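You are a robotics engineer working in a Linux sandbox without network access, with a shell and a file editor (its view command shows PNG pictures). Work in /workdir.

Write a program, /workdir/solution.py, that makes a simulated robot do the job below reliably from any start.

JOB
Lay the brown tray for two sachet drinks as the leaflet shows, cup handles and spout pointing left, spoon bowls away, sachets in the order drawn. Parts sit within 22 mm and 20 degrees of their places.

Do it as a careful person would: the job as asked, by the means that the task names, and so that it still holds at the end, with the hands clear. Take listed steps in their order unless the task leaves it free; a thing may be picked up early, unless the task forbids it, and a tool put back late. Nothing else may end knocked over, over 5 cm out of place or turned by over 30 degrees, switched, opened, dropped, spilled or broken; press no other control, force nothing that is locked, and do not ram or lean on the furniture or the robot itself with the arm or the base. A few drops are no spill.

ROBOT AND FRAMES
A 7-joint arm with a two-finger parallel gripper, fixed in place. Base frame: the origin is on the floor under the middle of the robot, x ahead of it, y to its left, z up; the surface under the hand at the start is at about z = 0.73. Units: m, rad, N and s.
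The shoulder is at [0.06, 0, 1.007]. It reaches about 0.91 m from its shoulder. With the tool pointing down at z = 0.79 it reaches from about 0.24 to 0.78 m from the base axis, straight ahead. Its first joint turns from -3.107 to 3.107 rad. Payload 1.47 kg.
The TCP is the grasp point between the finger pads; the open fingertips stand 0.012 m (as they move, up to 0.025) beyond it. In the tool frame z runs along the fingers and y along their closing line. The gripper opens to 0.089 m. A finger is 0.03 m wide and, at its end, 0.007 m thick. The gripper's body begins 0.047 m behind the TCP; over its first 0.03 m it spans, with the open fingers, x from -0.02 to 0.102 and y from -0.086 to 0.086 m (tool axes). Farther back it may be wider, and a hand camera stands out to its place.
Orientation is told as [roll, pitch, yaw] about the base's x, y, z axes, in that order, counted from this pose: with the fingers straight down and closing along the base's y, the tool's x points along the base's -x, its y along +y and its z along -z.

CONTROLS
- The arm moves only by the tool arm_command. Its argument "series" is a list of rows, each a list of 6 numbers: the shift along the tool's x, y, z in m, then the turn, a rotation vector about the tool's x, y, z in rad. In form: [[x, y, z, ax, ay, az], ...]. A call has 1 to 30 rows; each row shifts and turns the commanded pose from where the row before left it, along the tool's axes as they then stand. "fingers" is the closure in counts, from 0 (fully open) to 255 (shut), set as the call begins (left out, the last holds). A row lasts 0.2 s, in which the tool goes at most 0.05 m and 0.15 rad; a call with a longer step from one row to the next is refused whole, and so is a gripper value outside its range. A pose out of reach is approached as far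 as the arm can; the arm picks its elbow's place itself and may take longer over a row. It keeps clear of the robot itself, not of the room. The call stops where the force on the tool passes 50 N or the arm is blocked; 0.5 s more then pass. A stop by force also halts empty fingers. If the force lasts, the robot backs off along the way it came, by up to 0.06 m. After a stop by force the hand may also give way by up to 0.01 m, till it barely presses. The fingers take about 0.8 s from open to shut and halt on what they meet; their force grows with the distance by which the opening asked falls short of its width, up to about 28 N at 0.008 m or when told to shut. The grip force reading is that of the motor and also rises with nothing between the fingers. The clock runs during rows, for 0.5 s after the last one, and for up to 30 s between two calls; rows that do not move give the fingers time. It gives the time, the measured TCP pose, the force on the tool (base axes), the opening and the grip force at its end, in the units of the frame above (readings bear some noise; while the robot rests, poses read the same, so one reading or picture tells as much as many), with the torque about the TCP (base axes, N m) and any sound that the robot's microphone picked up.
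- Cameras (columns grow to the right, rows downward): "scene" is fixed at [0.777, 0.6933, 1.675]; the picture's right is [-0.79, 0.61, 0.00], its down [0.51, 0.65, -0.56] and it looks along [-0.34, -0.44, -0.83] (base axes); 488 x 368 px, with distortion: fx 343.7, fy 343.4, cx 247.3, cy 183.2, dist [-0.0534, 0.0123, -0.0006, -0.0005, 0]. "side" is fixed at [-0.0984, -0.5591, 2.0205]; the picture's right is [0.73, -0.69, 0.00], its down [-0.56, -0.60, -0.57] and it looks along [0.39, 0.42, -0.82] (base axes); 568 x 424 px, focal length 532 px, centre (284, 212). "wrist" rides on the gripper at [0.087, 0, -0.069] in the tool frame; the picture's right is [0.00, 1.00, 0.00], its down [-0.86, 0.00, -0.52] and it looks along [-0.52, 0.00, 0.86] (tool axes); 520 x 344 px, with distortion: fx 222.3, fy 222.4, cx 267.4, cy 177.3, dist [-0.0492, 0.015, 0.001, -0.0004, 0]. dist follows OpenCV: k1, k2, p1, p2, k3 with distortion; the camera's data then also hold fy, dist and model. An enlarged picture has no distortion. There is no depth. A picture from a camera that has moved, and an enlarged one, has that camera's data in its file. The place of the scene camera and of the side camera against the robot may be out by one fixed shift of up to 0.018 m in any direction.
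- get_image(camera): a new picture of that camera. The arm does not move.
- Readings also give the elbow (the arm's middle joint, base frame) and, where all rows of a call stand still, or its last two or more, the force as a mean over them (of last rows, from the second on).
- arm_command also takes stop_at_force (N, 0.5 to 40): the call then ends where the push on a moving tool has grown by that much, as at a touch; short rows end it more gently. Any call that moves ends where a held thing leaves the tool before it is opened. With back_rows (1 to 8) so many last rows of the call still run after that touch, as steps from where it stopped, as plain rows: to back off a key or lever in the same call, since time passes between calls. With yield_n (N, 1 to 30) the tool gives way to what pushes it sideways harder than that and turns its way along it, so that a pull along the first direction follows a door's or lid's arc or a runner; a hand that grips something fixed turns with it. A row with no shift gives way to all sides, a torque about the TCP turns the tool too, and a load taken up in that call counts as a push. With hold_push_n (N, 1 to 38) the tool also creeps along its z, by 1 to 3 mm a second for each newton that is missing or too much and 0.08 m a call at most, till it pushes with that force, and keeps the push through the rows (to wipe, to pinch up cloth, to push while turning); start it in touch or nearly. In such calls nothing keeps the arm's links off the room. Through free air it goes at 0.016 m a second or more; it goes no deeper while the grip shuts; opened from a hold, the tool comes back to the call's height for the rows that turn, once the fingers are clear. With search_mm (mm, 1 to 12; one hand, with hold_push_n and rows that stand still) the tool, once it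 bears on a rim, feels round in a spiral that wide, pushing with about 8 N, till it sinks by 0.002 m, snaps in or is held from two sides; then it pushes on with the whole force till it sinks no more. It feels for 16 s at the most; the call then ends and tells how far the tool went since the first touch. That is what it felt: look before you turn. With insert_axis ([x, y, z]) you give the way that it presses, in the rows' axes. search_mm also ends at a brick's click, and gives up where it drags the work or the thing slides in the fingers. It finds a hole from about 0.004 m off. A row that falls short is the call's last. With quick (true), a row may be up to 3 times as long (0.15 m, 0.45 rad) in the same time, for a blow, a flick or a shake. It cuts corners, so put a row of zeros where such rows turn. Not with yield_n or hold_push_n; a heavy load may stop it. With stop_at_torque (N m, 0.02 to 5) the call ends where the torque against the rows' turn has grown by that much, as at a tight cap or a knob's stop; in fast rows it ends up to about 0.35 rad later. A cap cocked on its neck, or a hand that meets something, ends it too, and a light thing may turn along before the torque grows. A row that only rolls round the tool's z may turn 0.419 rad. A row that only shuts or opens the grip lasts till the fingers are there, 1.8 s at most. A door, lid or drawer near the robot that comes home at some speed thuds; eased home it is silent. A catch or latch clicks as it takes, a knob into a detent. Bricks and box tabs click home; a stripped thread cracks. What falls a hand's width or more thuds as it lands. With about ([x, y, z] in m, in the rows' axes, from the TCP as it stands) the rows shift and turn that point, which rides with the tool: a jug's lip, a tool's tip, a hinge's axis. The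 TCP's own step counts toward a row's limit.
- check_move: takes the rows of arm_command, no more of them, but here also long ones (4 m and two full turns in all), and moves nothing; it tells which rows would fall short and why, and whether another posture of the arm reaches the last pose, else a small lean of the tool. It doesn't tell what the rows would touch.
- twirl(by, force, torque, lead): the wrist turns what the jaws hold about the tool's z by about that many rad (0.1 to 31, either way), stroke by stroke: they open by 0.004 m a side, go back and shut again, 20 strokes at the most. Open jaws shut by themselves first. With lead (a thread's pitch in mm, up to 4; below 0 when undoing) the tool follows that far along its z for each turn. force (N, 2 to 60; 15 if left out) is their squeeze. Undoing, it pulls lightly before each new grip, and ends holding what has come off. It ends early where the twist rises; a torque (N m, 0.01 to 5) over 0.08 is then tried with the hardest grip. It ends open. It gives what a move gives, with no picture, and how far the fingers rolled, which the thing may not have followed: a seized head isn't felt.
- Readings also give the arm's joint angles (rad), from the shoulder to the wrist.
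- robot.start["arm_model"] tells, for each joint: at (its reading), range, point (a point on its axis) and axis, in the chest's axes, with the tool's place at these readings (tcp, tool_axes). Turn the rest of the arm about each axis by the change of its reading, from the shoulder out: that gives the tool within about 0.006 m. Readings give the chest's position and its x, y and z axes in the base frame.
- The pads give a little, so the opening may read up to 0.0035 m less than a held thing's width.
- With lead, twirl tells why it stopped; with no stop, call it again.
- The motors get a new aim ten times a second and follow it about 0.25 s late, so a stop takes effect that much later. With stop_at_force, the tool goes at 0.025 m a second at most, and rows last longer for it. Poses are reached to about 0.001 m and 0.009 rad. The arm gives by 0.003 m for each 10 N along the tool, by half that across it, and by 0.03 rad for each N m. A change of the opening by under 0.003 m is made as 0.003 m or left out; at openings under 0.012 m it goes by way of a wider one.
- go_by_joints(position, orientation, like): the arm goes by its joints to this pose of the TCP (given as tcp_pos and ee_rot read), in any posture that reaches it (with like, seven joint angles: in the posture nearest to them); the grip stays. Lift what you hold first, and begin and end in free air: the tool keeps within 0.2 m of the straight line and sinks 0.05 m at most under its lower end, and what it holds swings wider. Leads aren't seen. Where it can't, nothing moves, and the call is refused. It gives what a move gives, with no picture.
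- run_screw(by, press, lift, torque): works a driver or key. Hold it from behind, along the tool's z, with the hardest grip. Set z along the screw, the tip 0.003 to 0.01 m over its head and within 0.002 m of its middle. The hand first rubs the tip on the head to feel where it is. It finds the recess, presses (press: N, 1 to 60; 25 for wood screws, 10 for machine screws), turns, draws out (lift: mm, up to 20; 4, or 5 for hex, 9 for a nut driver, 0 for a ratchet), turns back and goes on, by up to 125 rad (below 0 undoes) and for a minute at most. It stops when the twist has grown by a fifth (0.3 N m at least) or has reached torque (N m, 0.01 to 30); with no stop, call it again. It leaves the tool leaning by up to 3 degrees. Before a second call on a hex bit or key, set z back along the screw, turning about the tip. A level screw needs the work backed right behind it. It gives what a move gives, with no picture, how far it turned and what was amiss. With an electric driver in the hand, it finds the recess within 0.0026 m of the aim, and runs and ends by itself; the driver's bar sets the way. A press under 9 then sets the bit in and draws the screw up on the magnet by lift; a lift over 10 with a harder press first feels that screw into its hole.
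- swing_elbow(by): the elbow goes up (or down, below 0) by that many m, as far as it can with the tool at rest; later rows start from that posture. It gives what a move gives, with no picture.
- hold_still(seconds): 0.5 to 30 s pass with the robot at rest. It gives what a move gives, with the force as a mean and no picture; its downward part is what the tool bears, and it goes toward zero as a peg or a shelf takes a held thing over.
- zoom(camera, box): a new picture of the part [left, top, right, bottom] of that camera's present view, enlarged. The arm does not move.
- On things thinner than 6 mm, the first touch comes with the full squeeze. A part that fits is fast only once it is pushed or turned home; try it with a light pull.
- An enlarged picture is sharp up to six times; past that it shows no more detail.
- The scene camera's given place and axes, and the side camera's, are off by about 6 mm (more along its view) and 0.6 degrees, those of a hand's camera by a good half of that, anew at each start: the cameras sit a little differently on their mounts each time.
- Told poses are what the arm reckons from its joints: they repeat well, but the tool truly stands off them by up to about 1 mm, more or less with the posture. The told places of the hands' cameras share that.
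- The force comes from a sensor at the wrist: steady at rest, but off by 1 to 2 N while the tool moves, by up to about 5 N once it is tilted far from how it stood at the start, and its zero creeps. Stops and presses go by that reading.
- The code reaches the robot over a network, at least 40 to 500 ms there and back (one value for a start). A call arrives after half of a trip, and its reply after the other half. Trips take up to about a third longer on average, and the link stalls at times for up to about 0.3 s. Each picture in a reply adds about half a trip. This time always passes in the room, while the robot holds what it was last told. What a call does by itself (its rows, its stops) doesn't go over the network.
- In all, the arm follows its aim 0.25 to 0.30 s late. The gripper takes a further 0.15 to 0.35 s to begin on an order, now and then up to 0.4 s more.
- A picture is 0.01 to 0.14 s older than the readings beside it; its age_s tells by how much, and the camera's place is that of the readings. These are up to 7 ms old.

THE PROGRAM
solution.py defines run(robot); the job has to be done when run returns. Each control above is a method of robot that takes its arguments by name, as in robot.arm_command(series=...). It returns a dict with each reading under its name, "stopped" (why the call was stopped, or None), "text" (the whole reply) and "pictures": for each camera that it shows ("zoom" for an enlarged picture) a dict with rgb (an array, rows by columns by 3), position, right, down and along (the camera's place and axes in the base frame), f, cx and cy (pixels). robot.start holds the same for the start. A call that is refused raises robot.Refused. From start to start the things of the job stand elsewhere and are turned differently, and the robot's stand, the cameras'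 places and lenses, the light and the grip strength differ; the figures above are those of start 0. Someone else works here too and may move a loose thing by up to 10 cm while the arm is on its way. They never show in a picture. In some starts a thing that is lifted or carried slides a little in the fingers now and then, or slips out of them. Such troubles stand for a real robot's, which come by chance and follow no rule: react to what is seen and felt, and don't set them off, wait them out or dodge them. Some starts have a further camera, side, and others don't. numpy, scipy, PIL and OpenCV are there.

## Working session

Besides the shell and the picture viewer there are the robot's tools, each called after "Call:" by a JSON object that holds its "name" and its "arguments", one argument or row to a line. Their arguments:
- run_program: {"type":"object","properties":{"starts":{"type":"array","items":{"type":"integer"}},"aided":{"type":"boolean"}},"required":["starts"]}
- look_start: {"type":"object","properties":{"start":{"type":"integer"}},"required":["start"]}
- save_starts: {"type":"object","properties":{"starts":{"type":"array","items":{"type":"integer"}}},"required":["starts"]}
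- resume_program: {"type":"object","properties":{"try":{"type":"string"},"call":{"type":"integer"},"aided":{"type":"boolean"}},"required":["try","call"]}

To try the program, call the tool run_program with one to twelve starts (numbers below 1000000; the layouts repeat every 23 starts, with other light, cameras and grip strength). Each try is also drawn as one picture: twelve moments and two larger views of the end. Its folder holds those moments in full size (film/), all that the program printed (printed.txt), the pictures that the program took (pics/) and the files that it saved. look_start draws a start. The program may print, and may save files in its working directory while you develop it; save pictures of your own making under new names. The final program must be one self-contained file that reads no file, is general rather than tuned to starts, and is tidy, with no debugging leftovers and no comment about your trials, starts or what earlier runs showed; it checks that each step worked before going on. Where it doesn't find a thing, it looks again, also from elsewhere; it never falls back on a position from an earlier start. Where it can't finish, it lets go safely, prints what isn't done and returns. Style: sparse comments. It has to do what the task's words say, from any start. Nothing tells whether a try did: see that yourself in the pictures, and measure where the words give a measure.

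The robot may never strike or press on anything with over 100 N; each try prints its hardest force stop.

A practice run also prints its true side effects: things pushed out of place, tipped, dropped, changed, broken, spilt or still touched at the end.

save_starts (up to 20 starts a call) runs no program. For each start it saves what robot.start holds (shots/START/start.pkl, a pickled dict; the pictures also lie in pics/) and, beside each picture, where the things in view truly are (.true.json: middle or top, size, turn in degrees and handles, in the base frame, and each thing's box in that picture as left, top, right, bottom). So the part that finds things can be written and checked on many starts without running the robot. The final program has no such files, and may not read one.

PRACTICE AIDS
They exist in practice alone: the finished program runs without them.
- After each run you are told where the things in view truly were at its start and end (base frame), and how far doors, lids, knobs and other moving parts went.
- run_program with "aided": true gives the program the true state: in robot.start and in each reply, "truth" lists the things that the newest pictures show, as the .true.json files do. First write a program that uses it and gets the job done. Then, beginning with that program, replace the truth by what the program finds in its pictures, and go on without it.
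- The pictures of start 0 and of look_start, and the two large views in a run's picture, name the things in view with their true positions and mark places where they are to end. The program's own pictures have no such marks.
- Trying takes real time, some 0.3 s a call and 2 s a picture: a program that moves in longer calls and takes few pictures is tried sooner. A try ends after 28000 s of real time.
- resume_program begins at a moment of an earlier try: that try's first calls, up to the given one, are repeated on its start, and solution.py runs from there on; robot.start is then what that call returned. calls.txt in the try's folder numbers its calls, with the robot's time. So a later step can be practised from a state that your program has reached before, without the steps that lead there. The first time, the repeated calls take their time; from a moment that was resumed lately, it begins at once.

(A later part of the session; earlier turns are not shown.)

Call:
{"name": "run_program", "arguments": {
  "starts": [200,201,202,203,204,205,206,207,208,209,210,211],
  "aided": true
}}

```text
start 200: the program ran to its end; ended at 1068 s after 521 calls; force stops 0; side effects: none; picture: runs/019_start200/film.png
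truly, at the start (base frame, m): serving tray middle [0.42, -0.06, 0.74], turned -90.0 degrees; saucer middle [0.341, 0.273, 0.739], turned -90.0 degrees; cup middle [0.563, 0.241, 0.76], turned 4.0 degrees; spoon middle [0.516, 0.374, 0.809], turned -177.0 degrees; saucer middle [0.306, -0.39, 0.739], turned -95.0 degrees; cup middle [0.479, -0.364, 0.76], turned 25.0 degrees; spoon middle [0.525, 0.393, 0.809], turned 120.0 degrees; sachet rack middle [0.516, -0.511, 0.746], turned 11.0 degrees; orange sachet middle [0.646, -0.375, 0.775], turned -90.0 degrees; lemon sachet middle [0.582, -0.375, 0.775], turned -90.0 degrees; berry sachet middle [0.614, -0.375, 0.775], turned -90.0 degrees; hot water pot middle [0.737, 0.263, 0.776], turned 137.0 degrees; pot lid middle [0.303, 0.479, 0.743], turned 90.0 degrees; sugar bowl middle [0.661, -0.534, 0.757], turned -109.0 degrees; sugar lid middle [0.382, -0.553, 0.743], turned 54.0 degrees; spoon pot middle [0.534, 0.378, 0.78], turned -111.0 degrees
truly, at the end (base frame, m): serving tray middle [0.42, -0.06, 0.74], turned -90.0 degrees; saucer middle [0.359, 0.08, 0.744], turned -151.0 degrees; cup middle [0.363, 0.093, 0.77], turned 89.0 degrees; spoon middle [0.379, -0.232, 0.742], turned -1.0 degrees; saucer middle [0.359, -0.13, 0.744], turned -20.0 degrees; cup middle [0.36, -0.119, 0.77], turned 89.0 degrees; spoon middle [0.377, -0.022, 0.742], turned -2.0 degrees; sachet rack middle [0.505, 0.085, 0.751], turned -1.0 degrees; orange sachet middle [0.507, 0.119, 0.78], turned -1.0 degrees; lemon sachet middle [0.505, 0.086, 0.78], turned -1.0 degrees; berry sachet middle [0.505, 0.054, 0.78], turned 0.0 degrees; hot water pot middle [0.511, -0.106, 0.781], turned -89.0 degrees; pot lid middle [0.511,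 -0.101, 0.834], turned 15.0 degrees; sugar bowl middle [0.517, -0.227, 0.762], turned -139.0 degrees; sugar lid middle [0.517, -0.226, 0.797], turned 84.0 degrees; spoon pot middle [0.534, 0.378, 0.78], turned -111.0 degrees
truly, parts that move: light switch rocker turns from -7 (shut) to 7 (open) degrees: 7 at the start, 7 to 7 on the way, 7 at the end
  fit[43] orange sachet 0.63 at [ 657.6 -374.9  736.9] moved [41.4 -0.8  2.9] yaw 90 tilt 10 err [11.6  0.1  2.9] yaw -0 truetilt 2 cpu 0.5
right saucer: it has been moved
  fit[114] saucer 0.78 at [ 359.8 -127.7  738.5] moved [0.8 2.7 0. ] yaw -0 tilt 2 err [0.8 2.3 3.5] yaw 0 truetilt 0 cpu 0.2
  fit[137] orange sachet 0.71 at [ 657.6 -374.9  736.9] moved [0. 0. 0.] yaw 90 tilt 10 err [11.6  0.1  2.9] yaw -0 truetilt 2 cpu 0.3
  fit[155] saucer 0.61 at [359.3  81.1 740.8] moved [-0.6  1.8  2.7] yaw 0 tilt 6 err [0.3 1.1 5.8] yaw 0 truetilt 0 cpu 0.2
  fit[157] saucer 0.63 at [ 359.4 -128.4  740.2] moved [-0.3 -0.7  1.7] yaw 0 tilt 4 err [0.4 1.6 5.2] yaw 0 truetilt 0 cpu 0.2
  fit[167] sugar bowl 0.26 at [ 518.5 -225.4  735. ] moved [0.3 1.  0. ] yaw 0 tilt 0 err [1.5 1.6 0. ] yaw 0 truetilt 0 cpu 0.2
  fit[179] lemon sachet 0.55 at [506.7  89.9 739. ] moved [0.6 0.3 0. ] yaw -2 tilt 0 err [1.7 3.9 0. ] yaw -1 truetilt 3 cpu 0.3
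The tray is laid.
t 1067 calls 521 pics 182 cpu 87 real 758

start 201: the program ran to its end; ended at 877 s after 531 calls; force stops 0; side effects: none; picture: runs/019_start201/film.png
truly, at the start (base frame, m): serving tray middle [0.47, 0.09, 0.74], turned -90.0 degrees; saucer middle [0.349, 0.414, 0.739], turned -91.0 degrees; cup middle [0.555, 0.391, 0.76], turned -8.0 degrees; spoon middle [0.529, 0.535, 0.809], turned -127.0 degrees; saucer middle [0.322, -0.269, 0.739], turned 52.0 degrees; cup middle [0.508, -0.237, 0.76], turned 13.0 degrees; spoon middle [0.52, 0.554, 0.809], turned 170.0 degrees; sachet rack middle [0.596, -0.367, 0.746], turned -115.0 degrees; orange sachet middle [0.696, -0.225, 0.775], turned -90.0 degrees; lemon sachet middle [0.632, -0.225, 0.775], turned -90.0 degrees; berry sachet middle [0.664, -0.225, 0.775], turned -90.0 degrees; hot water pot middle [0.735, 0.421, 0.776], turned -79.0 degrees; pot lid middle [0.317, 0.591, 0.743], turned 83.0 degrees; sugar bowl middle [0.722, -0.37, 0.757], turned 130.0 degrees; sugar lid middle [0.394, -0.443, 0.743], turned -173.0 degrees; leaflet middle [0.795, 0.075, 0.863], turned -89.0 degrees
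truly, at the end (base frame, m): serving tray middle [0.47, 0.09, 0.74], turned -90.0 degrees; saucer middle [0.411, 0.232, 0.744], turned 120.0 degrees; cup middle [0.414, 0.249, 0.77], turned 87.0 degrees; spoon middle [0.43, -0.08, 0.742], turned -1.0 degrees; saucer middle [0.412, 0.022, 0.744], turned 98.0 degrees; cup middle [0.417, 0.033, 0.77], turned 86.0 degrees; spoon middle [0.426, 0.129, 0.742], turned 0.0 degrees; sachet rack middle [0.56, 0.238, 0.751], turned 0.0 degrees; orange sachet middle [0.561, 0.272, 0.78], turned 0.0 degrees; lemon sachet middle [0.56, 0.237, 0.78], turned 180.0 degrees; berry sachet middle [0.561, 0.207, 0.78], turned 0.0 degrees; hot water pot middle [0.559, 0.045, 0.781], turned -87.0 degrees; pot lid middle [0.559, 0.05, 0.834], turned 24.0 degrees; sugar bowl middle [0.566, -0.076, 0.762], turned 100.0 degrees; sugar lid middle [0.567, -0.075, 0.797], turned -132.0 degrees; leaflet middle [0.795, 0.075, 0.863], turned -89.0 degrees
  fit[43] orange sachet 0.61 at [ 707.  -224.7  736.8] moved [41.4 -0.3  2.8] yaw 90 tilt 9 err [11.   0.3  2.8] yaw -0 truetilt 2 cpu 0.3
  fit[50] tray 0.73 at [473.  93. 730.] moved [ 0.8 -1.8  0. ] yaw 0 tilt 0 err [3. 3. 0.] yaw 0 truetilt 0 cpu 0.3
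  fit[133] orange sachet 0.71 at [ 706.7 -224.7  736.8] moved [-0.3  0.   0. ] yaw 90 tilt 9 err [10.7  0.3  2.8] yaw -0 truetilt 2 cpu 0.4
lemon sachet: its way was barred
  fit[155] saucer 0.56 at [411.9 234.5 738.3] moved [-0.2  0.8  3.3] yaw -0 tilt 3 err [0.9 2.5 3.3] yaw 0 truetilt 0 cpu 0.2
  fit[165] pot 0.28 at [559.2  51.3 735. ] moved [-0.9  1.9  0. ] yaw 92 tilt 0 err [0.4 3.6 0. ] yaw -1 truetilt 0 cpu 0.4
  fit[167] sugar bowl 0.27 at [567.5 -75.  735. ] moved [ 0.  -0.2  0. ] yaw -0 tilt 0 err [1.5 1.  0. ] yaw 0 truetilt 0 cpu 0.2
  fit[169] cup 0.68 at [415.4 236.9 743.3] moved [ 0.6 -1.   0. ] yaw 87 tilt 0 err [2.1 1.4 3.3] yaw 0 truetilt 0 cpu 0.2
The tray is laid.
t 877 calls 531 pics 182 cpu 87 real 704

start 202: the program ran to its end; ended at 985 s after 510 calls; force stops 0; side effects: none; picture: runs/019_start202/film.png
truly, at the start (base frame, m): serving tray middle [0.47, 0.09, 0.74], turned -90.0 degrees; saucer middle [0.379, 0.413, 0.739], turned -91.0 degrees; cup middle [0.557, 0.395, 0.76], turned -22.0 degrees; spoon middle [0.536, 0.55, 0.809], turned -150.0 degrees; saucer middle [0.349, -0.247, 0.739], turned -83.0 degrees; cup middle [0.529, -0.214, 0.76], turned 25.0 degrees; spoon middle [0.536, 0.571, 0.809], turned 147.0 degrees; sachet rack middle [0.519, -0.35, 0.746], turned -12.0 degrees; orange sachet middle [0.696, -0.225, 0.775], turned -90.0 degrees; lemon sachet middle [0.632, -0.225, 0.775], turned -90.0 degrees; berry sachet middle [0.664, -0.225, 0.775], turned -90.0 degrees; hot water pot middle [0.738, 0.464, 0.776], turned -160.0 degrees; pot lid middle [0.345, 0.57, 0.744], turned -93.0 degrees; sugar bowl middle [0.658, -0.346, 0.757], turned -78.0 degrees; sugar lid middle [0.375, -0.389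, 0.743], turned -157.0 degrees; spoon pot middle [0.55, 0.562, 0.78], turned -84.0 degrees
truly, at the end (base frame, m): serving tray middle [0.47, 0.09, 0.74], turned -90.0 degrees; saucer middle [0.406, 0.232, 0.744], turned 105.0 degrees; cup middle [0.41, 0.248, 0.77], turned 87.0 degrees; spoon middle [0.426, -0.079, 0.742], turned -2.0 degrees; saucer middle [0.408, 0.023, 0.744], turned -53.0 degrees; cup middle [0.409, 0.034, 0.77], turned 90.0 degrees; spoon middle [0.426, 0.122, 0.742], turned 5.0 degrees; sachet rack middle [0.55, 0.239, 0.751], turned 1.0 degrees; orange sachet middle [0.551, 0.272, 0.78], turned 1.0 degrees; lemon sachet middle [0.551, 0.237, 0.78], turned 1.0 degrees; berry sachet middle [0.55, 0.207, 0.78], turned 1.0 degrees; hot water pot middle [0.556, 0.048, 0.781], turned -94.0 degrees; pot lid middle [0.555, 0.052, 0.834], turned -153.0 degrees; sugar bowl middle [0.564, -0.077, 0.762], turned -78.0 degrees; sugar lid middle [0.564, -0.076, 0.797], turned -127.0 degrees; leaflet middle [0.736, 0.09, 0.863], turned -88.0 degrees
truly, parts that move: light switch rocker turns from -7 (shut) to 7 (open) degrees: 7 at the start, 7 to 7 on the way, 7 at the end
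  fit[43] orange sachet 0.63 at [ 706.5 -224.2  735.4] moved [42.   0.   1.4] yaw 90 tilt 10 err [10.5  0.8  1.4] yaw -0 truetilt 2 cpu 0.6
  fit[133] orange sachet 0.72 at [ 706.2 -224.2  735.4] moved [-0.3  0.   0. ] yaw 90 tilt 10 err [10.2  0.8  1.4] yaw -0 truetilt 2 cpu 0.3
  fit[163] sugar bowl 0.26 at [563.8 -76.3 735. ] moved [0. 0. 0.] yaw 0 tilt 0 err [-0.2  0.7  0. ] yaw 0 truetilt 0 cpu 0.2
The tray is laid.
t 984 calls 510 pics 178 cpu 87 real 759

start 203: the program ran to its end; ended at 1045 s after 547 calls; force stops 0; side effects: none; picture: runs/019_start203/film.png
truly, at the start (base frame, m): serving tray middle [0.42, -0.16, 0.74], turned -90.0 degrees; saucer middle [0.305, 0.325, 0.739], turned 179.0 degrees; cup middle [0.479, 0.144, 0.76], turned -25.0 degrees; spoon middle [0.467, 0.264, 0.809], turned -157.0 degrees; saucer middle [0.277, -0.511, 0.739], turned -22.0 degrees; cup middle [0.479, -0.464, 0.76], turned 25.0 degrees; spoon middle [0.469, 0.285, 0.809], turned 140.0 degrees; sachet rack middle [0.465, -0.603, 0.746], turned -86.0 degrees; orange sachet middle [0.646, -0.475, 0.775], turned -90.0 degrees; lemon sachet middle [0.582, -0.475, 0.775], turned -90.0 degrees; berry sachet middle [0.614, -0.475, 0.775], turned -90.0 degrees; hot water pot middle [0.672, 0.234, 0.776], turned 138.0 degrees; pot lid middle [0.556, 0.402, 0.743], turned -84.0 degrees; sugar bowl middle [0.639, -0.557, 0.757], turned -88.0 degrees; sugar lid middle [0.294, -0.666, 0.743], turned -86.0 degrees; spoon pot middle [0.482, 0.274, 0.78], turned -92.0 degrees
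truly, at the end (base frame, m): serving tray middle [0.42, -0.16, 0.74], turned -90.0 degrees; saucer middle [0.357, -0.018, 0.744], turned -17.0 degrees; cup middle [0.359, -0.004, 0.77], turned 89.0 degrees; spoon middle [0.378, -0.332, 0.742], turned 0.0 degrees; saucer middle [0.356, -0.224, 0.744], turned 98.0 degrees; cup middle [0.355, -0.215, 0.77], turned 90.0 degrees; spoon middle [0.374, -0.121, 0.742], turned 0.0 degrees; sachet rack middle [0.503, -0.013, 0.751], turned -2.0 degrees; orange sachet middle [0.504, 0.018, 0.78], turned 178.0 degrees; lemon sachet middle [0.503, -0.015, 0.78], turned -2.0 degrees; berry sachet middle [0.502, -0.047, 0.78], turned -2.0 degrees; hot water pot middle [0.508, -0.204, 0.781], turned -90.0 degrees; pot lid middle [0.508, -0.201, 0.834], turned -85.0 degrees; sugar bowl middle [0.515, -0.329, 0.762], turned -88.0 degrees; sugar lid middle [0.514, -0.329, 0.797], turned -41.0 degrees; leaflet middle [0.746, -0.134, 0.863], turned -98.0 degrees
truly, parts that move: light switch rocker turns from -7 (shut) to 7 (open) degrees: 7 at the start, 7 to 7 on the way, 7 at the end
  fit[43] orange sachet 0.64 at [ 654.5 -475.5  735.9] moved [40.6 -0.1  1.9] yaw 90 tilt 9 err [ 8.5 -0.5  1.9] yaw 0 truetilt 2 cpu 0.5
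left saucer: the fingers met something
left saucer: no way to move the saucer
pot lid: it has been moved
  fit[175] sugar bowl 0.26 at [ 514.1 -329.3  735. ] moved [-0.1 -0.2  0. ] yaw 0 tilt 0 err [-0.9 -0.3  0. ] yaw 0 truetilt 0 cpu 0.1
The tray is laid.
t 1045 calls 547 pics 190 cpu 146 real 845

start 204: the program ran to its end; ended at 990 s after 520 calls; force stops 0; side effects: none; picture: runs/019_start204/film.png
truly, at the start (base frame, m): serving tray middle [0.42, 0.04, 0.74], turned -90.0 degrees; saucer middle [0.302, 0.365, 0.739], turned -86.0 degrees; cup middle [0.487, 0.35, 0.76], turned -21.0 degrees; spoon middle [0.487, 0.493, 0.809], turned -168.0 degrees; saucer middle [0.281, -0.329, 0.739], turned -170.0 degrees; cup middle [0.453, -0.266, 0.76], turned 12.0 degrees; spoon middle [0.492, 0.513, 0.809], turned 130.0 degrees; sachet rack middle [0.531, -0.426, 0.746], turned -111.0 degrees; orange sachet middle [0.646, -0.275, 0.775], turned -90.0 degrees; lemon sachet middle [0.582, -0.275, 0.775], turned -90.0 degrees; berry sachet middle [0.614, -0.275, 0.775], turned -90.0 degrees; hot water pot middle [0.665, 0.379, 0.776], turned -66.0 degrees; pot lid middle [0.345, 0.514, 0.744], turned -76.0 degrees; sugar bowl middle [0.65, -0.429, 0.757], turned -173.0 degrees; sugar lid middle [0.366, -0.48, 0.743], turned 59.0 degrees; leaflet middle [0.739, 0.008, 0.863], turned -101.0 degrees
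truly, at the end (base frame, m): serving tray middle [0.42, 0.04, 0.74], turned -90.0 degrees; saucer middle [0.358, 0.176, 0.744], turned 169.0 degrees; cup middle [0.364, 0.191, 0.77], turned 87.0 degrees; spoon middle [0.378, -0.136, 0.742], turned 0.0 degrees; saucer middle [0.36, -0.032, 0.744], turned -169.0 degrees; cup middle [0.364, -0.023, 0.77], turned 88.0 degrees; spoon middle [0.375, 0.073, 0.742], turned 1.0 degrees; sachet rack middle [0.503, 0.18, 0.751], turned -1.0 degrees; orange sachet middle [0.504, 0.214, 0.78], turned -1.0 degrees; lemon sachet middle [0.503, 0.181, 0.78], turned -1.0 degrees; berry sachet middle [0.503, 0.149, 0.78], turned 0.0 degrees; hot water pot middle [0.509, -0.009, 0.781], turned -90.0 degrees; pot lid middle [0.51, -0.004, 0.834], turned -137.0 degrees; sugar bowl middle [0.515, -0.13, 0.762], turned 157.0 degrees; sugar lid middle [0.515, -0.13, 0.797], turned 106.0 degrees; spoon pot middle [0.502, 0.507, 0.78], turned -94.0 degrees
  fit[43] orange sachet 0.64 at [ 656.3 -275.3  735. ] moved [40.5 -0.5  1. ] yaw 90 tilt 9 err [10.3 -0.3  1. ] yaw -0 truetilt 2 cpu 0.5
rack: it has been moved
  fit[138] orange sachet 0.72 at [ 656.1 -275.5  735. ] moved [-0.2 -0.2  0. ] yaw 90 tilt 9 err [10.1 -0.5  1. ] yaw -0 truetilt 2 cpu 0.3
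The tray is laid.
t 989 calls 520 pics 183 cpu 88 real 770

start 205: the program ran to its end; ended at 1031 s after 523 calls; force stops 0; side effects: none; picture: runs/019_start205/film.png
truly, at the start (base frame, m): serving tray middle [0.47, -0.06, 0.74], turned -90.0 degrees; saucer middle [0.359, 0.271, 0.739], turned -94.0 degrees; cup middle [0.568, 0.247, 0.76], turned -21.0 degrees; spoon middle [0.529, 0.39, 0.809], turned -159.0 degrees; saucer middle [0.362, -0.445, 0.739], turned -93.0 degrees; cup middle [0.529, -0.364, 0.76], turned 25.0 degrees; spoon middle [0.532, 0.411, 0.809], turned 139.0 degrees; sachet rack middle [0.493, -0.581, 0.746], turned 88.0 degrees; orange sachet middle [0.696, -0.375, 0.775], turned -90.0 degrees; lemon sachet middle [0.632, -0.375, 0.775], turned -90.0 degrees; berry sachet middle [0.664, -0.375, 0.775], turned -90.0 degrees; hot water pot middle [0.784, 0.29, 0.776], turned -71.0 degrees; pot lid middle [0.392, 0.45, 0.743], turned -150.0 degrees; sugar bowl middle [0.578, -0.492, 0.757], turned 87.0 degrees; sugar lid middle [0.33, -0.581, 0.743], turned -112.0 degrees; spoon pot middle [0.545, 0.399, 0.78], turned -93.0 degrees
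truly, at the end (base frame, m): serving tray middle [0.47, -0.06, 0.74], turned -90.0 degrees; saucer middle [0.411, 0.08, 0.744], turned 162.0 degrees; cup middle [0.412, 0.095, 0.77], turned 90.0 degrees; spoon middle [0.429, -0.23, 0.742], turned -1.0 degrees; saucer middle [0.413, -0.125, 0.744], turned 10.0 degrees; cup middle [0.414, -0.116, 0.77], turned 89.0 degrees; spoon middle [0.426, -0.022, 0.742], turned 0.0 degrees; sachet rack middle [0.551, 0.086, 0.751], turned 179.0 degrees; orange sachet middle [0.551, 0.12, 0.78], turned -1.0 degrees; lemon sachet middle [0.551, 0.087, 0.78], turned -1.0 degrees; berry sachet middle [0.55, 0.053, 0.78], turned -1.0 degrees; hot water pot middle [0.561, -0.104, 0.781], turned -86.0 degrees; pot lid middle [0.562, -0.099, 0.834], turned 133.0 degrees; sugar bowl middle [0.566, -0.228, 0.762], turned 87.0 degrees; sugar lid middle [0.566, -0.227, 0.797], turned -82.0 degrees; spoon pot middle [0.545, 0.399, 0.78], turned -93.0 degrees
  fit[43] orange sachet 0.59 at [ 706.6 -375.6  737.1] moved [42.  -1.4  3.1] yaw 90 tilt 11 err [10.6 -0.6  3.1] yaw -0 truetilt 2 cpu 0.5
left saucer: it has been moved
  fit[138] orange sachet 0.69 at [ 706.1 -375.5  737.1] moved [-0.5  0.1  0. ] yaw 89 tilt 11 err [10.1 -0.5  3.1] yaw -1 truetilt 2 cpu 0.3
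  fit[158] saucer 0.68 at [ 412.4 -125.4  739.6] moved [ 0.4 -0.8  4.6] yaw 0 tilt 4 err [-0.6 -0.4  4.6] yaw 0 truetilt 0 cpu 0.1
  fit[166] pot 0.28 at [560.1 -97.3 735. ] moved [-0.5  1.3  0. ] yaw 93 tilt 0 err [-0.7  4.   0. ] yaw -1 truetilt 0 cpu 0.5
  fit[168] sugar bowl 0.26 at [ 566.2 -226.7  735. ] moved [0.3 0.6 0. ] yaw 0 tilt 0 err [0.2 1.3 0. ] yaw 0 truetilt 0 cpu 0.1
  fit[172] cup 0.61 at [ 413.3 -130.1  744.6] moved [-0.4 -1.   0. ] yaw 89 tilt 0 err [-0.4 -0.6  4.6] yaw -0 truetilt 0 cpu 0.3
  fit[178] orange sachet 0.65 at [551.6 124.  739. ] moved [1.3 1.8 0. ] yaw -2 tilt 0 err [0.6 4.  0. ] yaw -1 truetilt 3 cpu 0.3
The tray is laid.
t 1031 calls 523 pics 183 cpu 91 real 776

start 206: the program ran to its end; ended at 914 s after 508 calls; force stops 0; side effects: none; picture: runs/019_start206/film.png
truly, at the start (base frame, m): serving tray middle [0.42, -0.01, 0.74], turned -90.0 degrees; saucer middle [0.289, 0.337, 0.739], turned -70.0 degrees; cup middle [0.516, 0.301, 0.76], turned -34.0 degrees; spoon middle [0.467, 0.453, 0.809], turned -139.0 degrees; saucer middle [0.292, -0.332, 0.739], turned 176.0 degrees; cup middle [0.479, -0.314, 0.76], turned 25.0 degrees; spoon middle [0.462, 0.474, 0.809], turned 159.0 degrees; sachet rack middle [0.407, -0.487, 0.746], turned -77.0 degrees; orange sachet middle [0.646, -0.325, 0.775], turned -90.0 degrees; lemon sachet middle [0.582, -0.325, 0.775], turned -90.0 degrees; berry sachet middle [0.614, -0.325, 0.775], turned -90.0 degrees; hot water pot middle [0.679, 0.286, 0.776], turned -129.0 degrees; pot lid middle [0.303, 0.494, 0.743], turned -78.0 degrees; sugar bowl middle [0.619, -0.425, 0.757], turned -72.0 degrees; sugar lid middle [0.529, -0.475, 0.743], turned -167.0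 degrees; leaflet middle [0.73, -0.062, 0.863], turned -91.0 degrees
truly, at the end (base frame, m): serving tray middle [0.42, -0.01, 0.74], turned -90.0 degrees; saucer middle [0.361, 0.124, 0.744], turned -159.0 degrees; cup middle [0.364, 0.138, 0.77], turned 87.0 degrees; spoon middle [0.38, -0.187, 0.742], turned 0.0 degrees; saucer middle [0.358, -0.082, 0.744], turned -122.0 degrees; cup middle [0.359, -0.075, 0.77], turned 88.0 degrees; spoon middle [0.376, 0.022, 0.742], turned 0.0 degrees; sachet rack middle [0.502, 0.129, 0.751], turned -1.0 degrees; orange sachet middle [0.502, 0.163, 0.78], turned -1.0 degrees; lemon sachet middle [0.502, 0.131, 0.78], turned -1.0 degrees; berry sachet middle [0.501, 0.096, 0.78], turned 0.0 degrees; hot water pot middle [0.51, -0.06, 0.781], turned -91.0 degrees; pot lid middle [0.51, -0.056, 0.834], turned -138.0 degrees; sugar bowl middle [0.516, -0.184, 0.762], turned -58.0 degrees; sugar lid middle [0.515, -0.184, 0.797], turned -137.0 degrees; spoon pot middle [0.475, 0.472, 0.78], turned -66.0 degrees
  fit[43] orange sachet 0.61 at [ 658.7 -324.8  736.5] moved [42.5 -0.5  2.5] yaw 90 tilt 11 err [12.7  0.2  2.5] yaw 0 truetilt 2 cpu 0.5
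  fit[133] orange sachet 0.69 at [ 658.5 -324.7  736.5] moved [-0.2  0.1  0. ] yaw 90 tilt 11 err [12.5  0.3  2.5] yaw -0 truetilt 2 cpu 0.2
  fit[151] saucer 0.59 at [360.4 123.7 740.5] moved [0.1 0.1 5.5] yaw 0 tilt 7 err [-0.6 -0.3  5.5] yaw 0 truetilt 0 cpu 0.2
  fit[163] sugar bowl 0.27 at [ 516.4 -183.8  735. ] moved [-0.2 -0.6  0. ] yaw 0 tilt 0 err [0.4 0.2 0. ] yaw 0 truetilt 0 cpu 0.2
  fit[173] orange sachet 0.65 at [503.  167.2 739. ] moved [2.4 7.  0. ] yaw -2 tilt 0 err [1.  4.2 0. ] yaw -1 truetilt 4 cpu 0.3
  fit[175] lemon sachet 0.54 at [502.1 135.4 739. ] moved [ 2.9 -0.3  0. ] yaw -1 tilt 0 err [0.1 4.4 0. ] yaw -0 truetilt 4 cpu 0.3
The tray is laid.
t 913 calls 508 pics 178 cpu 86 real 723

start 207: the program ran to its end; ended at 868 s after 526 calls; force stops 0; side effects: none; picture: runs/019_start207/film.png
truly, at the start (base frame, m): serving tray middle [0.47, 0.04, 0.74], turned -90.0 degrees; saucer middle [0.362, 0.399, 0.739], turned -95.0 degrees; cup middle [0.543, 0.352, 0.76], turned 5.0 degrees; spoon middle [0.515, 0.509, 0.809], turned -130.0 degrees; saucer middle [0.353, -0.288, 0.739], turned -86.0 degrees; cup middle [0.529, -0.264, 0.76], turned 25.0 degrees; spoon middle [0.507, 0.529, 0.809], turned 167.0 degrees; sachet rack middle [0.506, -0.427, 0.746], turned -169.0 degrees; orange sachet middle [0.696, -0.275, 0.775], turned -90.0 degrees; lemon sachet middle [0.632, -0.275, 0.775], turned -90.0 degrees; berry sachet middle [0.664, -0.275, 0.775], turned -90.0 degrees; hot water pot middle [0.715, 0.337, 0.776], turned 107.0 degrees; pot lid middle [0.737, 0.477, 0.743], turned 37.0 degrees; sugar bowl middle [0.614, -0.462, 0.757], turned 21.0 degrees; sugar lid middle [0.39, -0.449, 0.743], turned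 19.0 degrees; leaflet middle [0.774, 0.009, 0.863], turned -98.0 degrees
truly, at the end (base frame, m): serving tray middle [0.47, 0.04, 0.74], turned -90.0 degrees; saucer middle [0.406, 0.176, 0.744], turned 159.0 degrees; cup middle [0.408, 0.19, 0.77], turned 91.0 degrees; spoon middle [0.427, -0.134, 0.742], turned -1.0 degrees; saucer middle [0.407, -0.03, 0.744], turned -12.0 degrees; cup middle [0.408, -0.022, 0.77], turned 91.0 degrees; spoon middle [0.422, 0.074, 0.742], turned -1.0 degrees; sachet rack middle [0.543, 0.178, 0.751], turned 0.0 degrees; orange sachet middle [0.544, 0.211, 0.78], turned -1.0 degrees; lemon sachet middle [0.543, 0.18, 0.78], turned 0.0 degrees; berry sachet middle [0.544, 0.145, 0.78], turned 1.0 degrees; hot water pot middle [0.555, -0.014, 0.781], turned -86.0 degrees; pot lid middle [0.556, -0.01, 0.834], turned 23.0 degrees; sugar bowl middle [0.565, -0.131, 0.762], turned 6.0 degrees; sugar lid middle [0.565, -0.131, 0.797], turned 64.0 degrees; spoon pot middle [0.522, 0.527, 0.78], turned -61.0 degrees
truly, parts that move: light switch rocker turns from -7 (shut) to 7 (open) degrees: 7 at the start, 7 to 7 on the way, 7 at the end
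  fit[43] orange sachet 0.64 at [ 706.3 -276.2  736.9] moved [41.8 -1.2  2.9] yaw 89 tilt 11 err [10.3 -1.2  2.9] yaw -1 truetilt 2 cpu 0.5
pot: it has been moved
  fit[96] pot 0.39 at [811.  333.6 729.6] moved [95.1  1.5 -0.4] yaw -74 tilt 6 err [  2.2 -10.8  -0.4] yaw -2 truetilt 0 cpu 0.5
  fit[138] orange sachet 0.73 at [ 706.3 -276.5  736.9] moved [ 0.  -0.3  0. ] yaw 90 tilt 11 err [10.3 -1.5  2.9] yaw -0 truetilt 2 cpu 0.4
  fit[158] saucer 0.76 at [406.6 -31.  741.6] moved [0.8 0.4 6.6] yaw -0 tilt 7 err [-0.4 -1.   6.6] yaw 0 truetilt 0 cpu 0.1
  fit[168] sugar bowl 0.27 at [ 565.3 -131.2  735. ] moved [0.5 0.  0. ] yaw 0 tilt 0 err [ 0.3 -0.2  0. ] yaw 0 truetilt 0 cpu 0.2
The tray is laid.
t 868 calls 526 pics 183 cpu 89 real 740

start 208: the program ran to its end; ended at 885 s after 508 calls; force stops 0; side effects: none; picture: runs/019_start208/film.png
truly, at the start (base frame, m): serving tray middle [0.432, -0.024, 0.74], turned -88.0 degrees; saucer middle [0.285, 0.407, 0.739], turned 108.0 degrees; cup middle [0.5, 0.303, 0.76], turned 4.0 degrees; spoon middle [0.481, 0.416, 0.809], turned -162.0 degrees; saucer middle [0.298, -0.363, 0.739], turned -92.0 degrees; cup middle [0.483, -0.348, 0.76], turned -6.0 degrees; spoon middle [0.484, 0.437, 0.809], turned 136.0 degrees; sachet rack middle [0.447, -0.507, 0.746], turned 159.0 degrees; orange sachet middle [0.646, -0.325, 0.775], turned -90.0 degrees; lemon sachet middle [0.582, -0.325, 0.775], turned -90.0 degrees; berry sachet middle [0.614, -0.325, 0.775], turned -90.0 degrees; hot water pot middle [0.68, 0.373, 0.776], turned -38.0 degrees; pot lid middle [0.4, 0.558, 0.743], turned -106.0 degrees; sugar bowl middle [0.647, -0.427, 0.757], turned -111.0 degrees; sugar lid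 middle [0.312, -0.534, 0.743], turned -50.0 degrees; leaflet middle [0.728, -0.049, 0.863], turned -97.0 degrees
truly, at the end (base frame, m): serving tray middle [0.432, -0.023, 0.74], turned -88.0 degrees; saucer middle [0.366, 0.112, 0.744], turned -10.0 degrees; cup middle [0.371, 0.126, 0.77], turned 91.0 degrees; spoon middle [0.402, -0.197, 0.742], turned 1.0 degrees; saucer middle [0.376, -0.096, 0.744], turned 1.0 degrees; cup middle [0.381, -0.085, 0.77], turned 89.0 degrees; spoon middle [0.389, 0.011, 0.742], turned 1.0 degrees; sachet rack middle [0.513, 0.124, 0.751], turned -177.0 degrees; orange sachet middle [0.512, 0.154, 0.78], turned 2.0 degrees; lemon sachet middle [0.514, 0.124, 0.78], turned 3.0 degrees; berry sachet middle [0.515, 0.093, 0.78], turned 3.0 degrees; hot water pot middle [0.524, -0.066, 0.781], turned -88.0 degrees; pot lid middle [0.524, -0.06, 0.834], turned -180.0 degrees; sugar bowl middle [0.536, -0.188, 0.762], turned -109.0 degrees; sugar lid middle [0.536, -0.187, 0.797], turned -18.0 degrees; spoon pot middle [0.496, 0.425, 0.78], turned -96.0 degrees
  fit[6] sugar lid 0.61 at [ 317.2 -538.3  730. ] moved [ 4.4 -1.1  0. ] yaw 0 tilt 0 err [ 5.2 -4.3  0. ] yaw 0 truetilt 0 cpu 0.2
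  fit[43] orange sachet 0.64 at [ 657.6 -325.7  735.8] moved [40.5 -1.5  1.8] yaw 90 tilt 9 err [11.6 -0.7  1.8] yaw -0 truetilt 2 cpu 0.5
  fit[153] saucer 0.63 at [377.4 -95.1 740. ] moved [-0.1  0.1  5. ] yaw -0 tilt 6 err [1.4 0.9 5. ] yaw 0 truetilt 0 cpu 0.2
  fit[161] pot 0.31 at [526.5 -58.9 735. ] moved [-0.1  2.4  0. ] yaw 92 tilt 0 err [2.6 4.4 0. ] yaw 0 truetilt 0 cpu 0.3
  fit[163] sugar bowl 0.28 at [ 538.  -186.9  735. ] moved [0.3 0.5 0. ] yaw 0 tilt 0 err [2.  1.1 0. ] yaw 0 truetilt 0 cpu 0.2
The tray is laid.
t 885 calls 508 pics 178 cpu 92 real 743

start 209: the program ran to its end; ended at 944 s after 519 calls; force stops 0; side effects: none; picture: runs/019_start209/film.png
truly, at the start (base frame, m): serving tray middle [0.42, 0.09, 0.74], turned -90.0 degrees; saucer middle [0.301, 0.438, 0.739], turned -87.0 degrees; cup middle [0.507, 0.396, 0.76], turned 2.0 degrees; spoon middle [0.455, 0.515, 0.809], turned -156.0 degrees; saucer middle [0.281, -0.259, 0.739], turned -90.0 degrees; cup middle [0.466, -0.239, 0.76], turned 20.0 degrees; spoon middle [0.457, 0.536, 0.809], turned 142.0 degrees; sachet rack middle [0.441, -0.396, 0.746], turned 147.0 degrees; orange sachet middle [0.646, -0.225, 0.775], turned -90.0 degrees; lemon sachet middle [0.582, -0.225, 0.775], turned -90.0 degrees; berry sachet middle [0.614, -0.225, 0.775], turned -90.0 degrees; hot water pot middle [0.646, 0.482, 0.776], turned -88.0 degrees; pot lid middle [0.401, 0.649, 0.743], turned 45.0 degrees; sugar bowl middle [0.559, -0.397, 0.757], turned -178.0 degrees; sugar lid middle [0.301, -0.396, 0.743], turned -174.0 degrees
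truly, at the end (base frame, m): serving tray middle [0.42, 0.09, 0.74], turned -90.0 degrees; saucer middle [0.365, 0.226, 0.744], turned 153.0 degrees; cup middle [0.368, 0.241, 0.77], turned 87.0 degrees; spoon middle [0.383, -0.086, 0.742], turned -2.0 degrees; saucer middle [0.36, 0.017, 0.744], turned 29.0 degrees; cup middle [0.362, 0.028, 0.77], turned 88.0 degrees; spoon middle [0.379, 0.126, 0.742], turned -1.0 degrees; sachet rack middle [0.505, 0.23, 0.751], turned 179.0 degrees; orange sachet middle [0.506, 0.264, 0.78], turned -1.0 degrees; lemon sachet middle [0.505, 0.229, 0.78], turned -2.0 degrees; berry sachet middle [0.505, 0.197, 0.78], turned -1.0 degrees; hot water pot middle [0.512, 0.04, 0.781], turned -90.0 degrees; pot lid middle [0.512, 0.042, 0.834], turned -15.0 degrees; sugar bowl middle [0.519, -0.083, 0.762], turned -163.0 degrees; sugar lid middle [0.52, -0.084, 0.797], turned -128.0 degrees; leaflet middle [0.716, 0.08, 0.863], turned -99.0 degrees
truly, parts that move: light switch rocker turns from -7 (shut) to 7 (open) degrees: 7 at the start, 7 to 7 on the way, 7 at the end
  fit[6] sugar lid 0.55 at [ 297.  -401.6  730. ] moved [ 0.8 -0.9  0. ] yaw 0 tilt 0 err [-4.  -5.6  0. ] yaw 0 truetilt 0 cpu 0.1
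  fit[43] orange sachet 0.54 at [ 653.9 -224.3  733.3] moved [39.6  1.3 -0.7] yaw 91 tilt 7 err [ 7.9  0.7 -0.7] yaw 1 truetilt 2 cpu 0.5
  fit[59] saucer 0.70 at [ 278.9 -259.9  733.4] moved [ 0.1 -0.1  3.4] yaw -0 tilt 0 err [-2.1 -0.9  3.4] yaw 0 truetilt 0 cpu 0.2
  fit[62] saucer 0.80 at [359.   13.9 738.5] moved [-6.3 -2.9  3.5] yaw 0 tilt 1 err [-1.  -3.1  3.5] yaw 0 truetilt 0 cpu 0.2
  fit[64] tray 0.71 at [424.1  89.6 730. ] moved [ 0.8 -0.1  0. ] yaw 0 tilt 0 err [ 4.1 -0.4  0. ] yaw 0 truetilt 0 cpu 0.4
sugar bowl: it has been moved
  fit[137] orange sachet 0.69 at [ 653.1 -223.9  733.3] moved [-0.9  0.4  0. ] yaw 90 tilt 7 err [ 7.1  1.1 -0.7] yaw 0 truetilt 2 cpu 0.3
  fit[155] saucer 0.58 at [365.6 223.6 739.6] moved [ 1.2 -1.8  1.1] yaw 0 tilt 4 err [ 0.6 -2.4  4.6] yaw 0 truetilt 0 cpu 0.2
  fit[157] saucer 0.73 at [359.2  13.5 738.5] moved [ 0.  -2.8  0. ] yaw 0 tilt 1 err [-0.8 -3.5  3.5] yaw 0 truetilt 0 cpu 0.2
  fit[167] sugar bowl 0.26 at [519.8 -85.  735. ] moved [ 0.6 -2.   0. ] yaw 0 tilt 0 err [ 0.8 -2.   0. ] yaw 0 truetilt 0 cpu 0.1
The tray is laid.
t 943 calls 519 pics 182 cpu 93 real 752

start 210: the program ran to its end; ended at 898 s after 541 calls; force stops 0; side effects: none; picture: runs/019_start210/film.png
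truly, at the start (base frame, m): serving tray middle [0.47, -0.01, 0.74], turned -90.0 degrees; saucer middle [0.352, 0.325, 0.739], turned -97.0 degrees; cup middle [0.529, 0.294, 0.76], turned -25.0 degrees; spoon middle [0.537, 0.426, 0.809], turned -178.0 degrees; saucer middle [0.342, -0.399, 0.739], turned 107.0 degrees; cup middle [0.529, -0.314, 0.76], turned 25.0 degrees; spoon middle [0.547, 0.445, 0.809], turned 120.0 degrees; sachet rack middle [0.817, -0.325, 0.746], turned 76.0 degrees; orange sachet middle [0.696, -0.325, 0.775], turned -90.0 degrees; lemon sachet middle [0.632, -0.325, 0.775], turned -90.0 degrees; berry sachet middle [0.664, -0.325, 0.775], turned -90.0 degrees; hot water pot middle [0.756, 0.365, 0.776], turned -30.0 degrees; pot lid middle [0.327, 0.491, 0.744], turned -109.0 degrees; sugar bowl middle [0.556, -0.504, 0.757], turned -61.0 degrees; sugar lid middle [0.426, -0.567, 0.743], turned 137.0 degrees; spoon pot middle [0.555, 0.43, 0.78], turned -112.0 degrees
truly, at the end (base frame, m): serving tray middle [0.47, -0.01, 0.74], turned -90.0 degrees; saucer middle [0.408, 0.126, 0.744], turned 158.0 degrees; cup middle [0.41, 0.139, 0.77], turned 91.0 degrees; spoon middle [0.428, -0.186, 0.742], turned 1.0 degrees; saucer middle [0.409, -0.08, 0.744], turned -163.0 degrees; cup middle [0.409, -0.071, 0.77], turned 90.0 degrees; spoon middle [0.425, 0.026, 0.742], turned 1.0 degrees; sachet rack middle [0.548, 0.132, 0.751], turned 179.0 degrees; orange sachet middle [0.549, 0.165, 0.78], turned -1.0 degrees; lemon sachet middle [0.548, 0.13, 0.78], turned -1.0 degrees; berry sachet middle [0.548, 0.1, 0.78], turned 0.0 degrees; hot water pot middle [0.56, -0.058, 0.781], turned -89.0 degrees; pot lid middle [0.561, -0.054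, 0.834], turned -169.0 degrees; sugar bowl middle [0.566, -0.18, 0.762], turned -61.0 degrees; sugar lid middle [0.566, -0.181, 0.797], turned -171.0 degrees; spoon pot middle [0.555, 0.433, 0.78], turned -109.0 degrees
truly, parts that move: light switch rocker turns from -7 (shut) to 7 (open) degrees: 7 at the start, 7 to 7 on the way, 7 at the end
  fit[6] sugar lid 0.60 at [ 432.  -564.3  730. ] moved [-2.2  1.3  0. ] yaw 0 tilt 0 err [6.  2.7 0. ] yaw 0 truetilt 0 cpu 0.2
  fit[43] orange sachet 0.61 at [ 709.6 -325.4  736.5] moved [44.9 -0.5  2.5] yaw 91 tilt 13 err [13.6 -0.4  2.5] yaw 1 truetilt 2 cpu 0.6
rack: its way was barred
sugar lid: it has been moved
  fit[143] orange sachet 0.69 at [ 709.6 -325.2  736.5] moved [0.  0.2 0. ] yaw 90 tilt 13 err [13.6 -0.2  2.5] yaw 0 truetilt 2 cpu 0.3
  fit[173] sugar bowl 0.27 at [ 566.5 -180.6  735. ] moved [-0.5 -0.3  0. ] yaw 0 tilt 0 err [ 0.5 -0.6  0. ] yaw 0 truetilt 0 cpu 0.1
The tray is laid.
t 898 calls 541 pics 188 cpu 91 real 727

start 211: the program ran to its end; ended at 969 s after 523 calls; force stops 0; side effects: none; picture: runs/019_start211/film.png
truly, at the start (base frame, m): serving tray middle [0.455, -0.069, 0.74], turned -88.0 degrees; saucer middle [0.303, 0.314, 0.739], turned -101.0 degrees; cup middle [0.476, 0.242, 0.76], turned -18.0 degrees; spoon middle [0.48, 0.369, 0.809], turned -158.0 degrees; saucer middle [0.291, -0.44, 0.739], turned -101.0 degrees; cup middle [0.451, -0.395, 0.76], turned 77.0 degrees; spoon middle [0.482, 0.39, 0.809], turned 139.0 degrees; sachet rack middle [0.56, -0.532, 0.746], turned -171.0 degrees; orange sachet middle [0.646, -0.375, 0.775], turned -90.0 degrees; lemon sachet middle [0.582, -0.375, 0.775], turned -90.0 degrees; berry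 sachet middle [0.614, -0.375, 0.775], turned -90.0 degrees; hot water pot middle [0.65, 0.363, 0.776], turned 150.0 degrees; pot lid middle [0.284, 0.511, 0.743], turned 62.0 degrees; sugar bowl middle [0.665, -0.505, 0.757], turned -66.0 degrees; sugar lid middle [0.308, -0.593, 0.743], turned -54.0 degrees; spoon pot middle [0.495, 0.379, 0.78], turned -93.0 degrees
truly, at the end (base frame, m): serving tray middle [0.455, -0.069, 0.74], turned -88.0 degrees; saucer middle [0.393, 0.068, 0.744], turned -176.0 degrees; cup middle [0.396, 0.082, 0.77], turned 91.0 degrees; spoon middle [0.416, -0.244, 0.742], turned 1.0 degrees; saucer middle [0.395, -0.141, 0.744], turned 6.0 degrees; cup middle [0.393, -0.131, 0.77], turned 91.0 degrees; spoon middle [0.408, -0.036, 0.742], turned 1.0 degrees; sachet rack middle [0.53, 0.076, 0.751], turned -180.0 degrees; orange sachet middle [0.53, 0.11, 0.78], turned 0.0 degrees; lemon sachet middle [0.53, 0.076, 0.78], turned 0.0 degrees; berry sachet middle [0.53, 0.045, 0.78], turned 1.0 degrees; hot water pot middle [0.544, -0.114, 0.781], turned -88.0 degrees; pot lid middle [0.544, -0.109, 0.834], turned -11.0 degrees; sugar bowl middle [0.554, -0.238, 0.762], turned -95.0 degrees; sugar lid middle [0.554, -0.238, 0.797], turned -22.0 degrees; spoon pot middle [0.495, 0.379, 0.78], turned -93.0 degrees
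truly, parts that move: light switch rocker turns from -7 (shut) to 7 (open) degrees: 7 at the start, 7 to 7 on the way, 7 at the end
  fit[6] sugar lid 0.59 at [ 310.9 -588.6  730. ] moved [-4.6  1.7  0. ] yaw 0 tilt 0 err [2.9 4.4 0. ] yaw 0 truetilt 0 cpu 0.1
  fit[43] orange sachet 0.63 at [ 657.9 -375.6  735.9] moved [43.5 -0.5  1.9] yaw 90 tilt 11 err [11.9 -0.6  1.9] yaw 0 truetilt 2 cpu 0.5
rack: it has been moved
  fit[138] orange sachet 0.72 at [ 657.6 -376.   735.9] moved [-0.3 -0.3  0. ] yaw 90 tilt 11 err [11.6 -1.   1.9] yaw -0 truetilt 2 cpu 0.3
  fit[168] sugar bowl 0.27 at [ 554.3 -238.   735. ] moved [0.5 0.5 0. ] yaw 0 tilt 0 err [0.3 0.  0. ] yaw 0 truetilt 0 cpu 0.2
The tray is laid.
t 968 calls 523 pics 183 cpu 89 real 764
```

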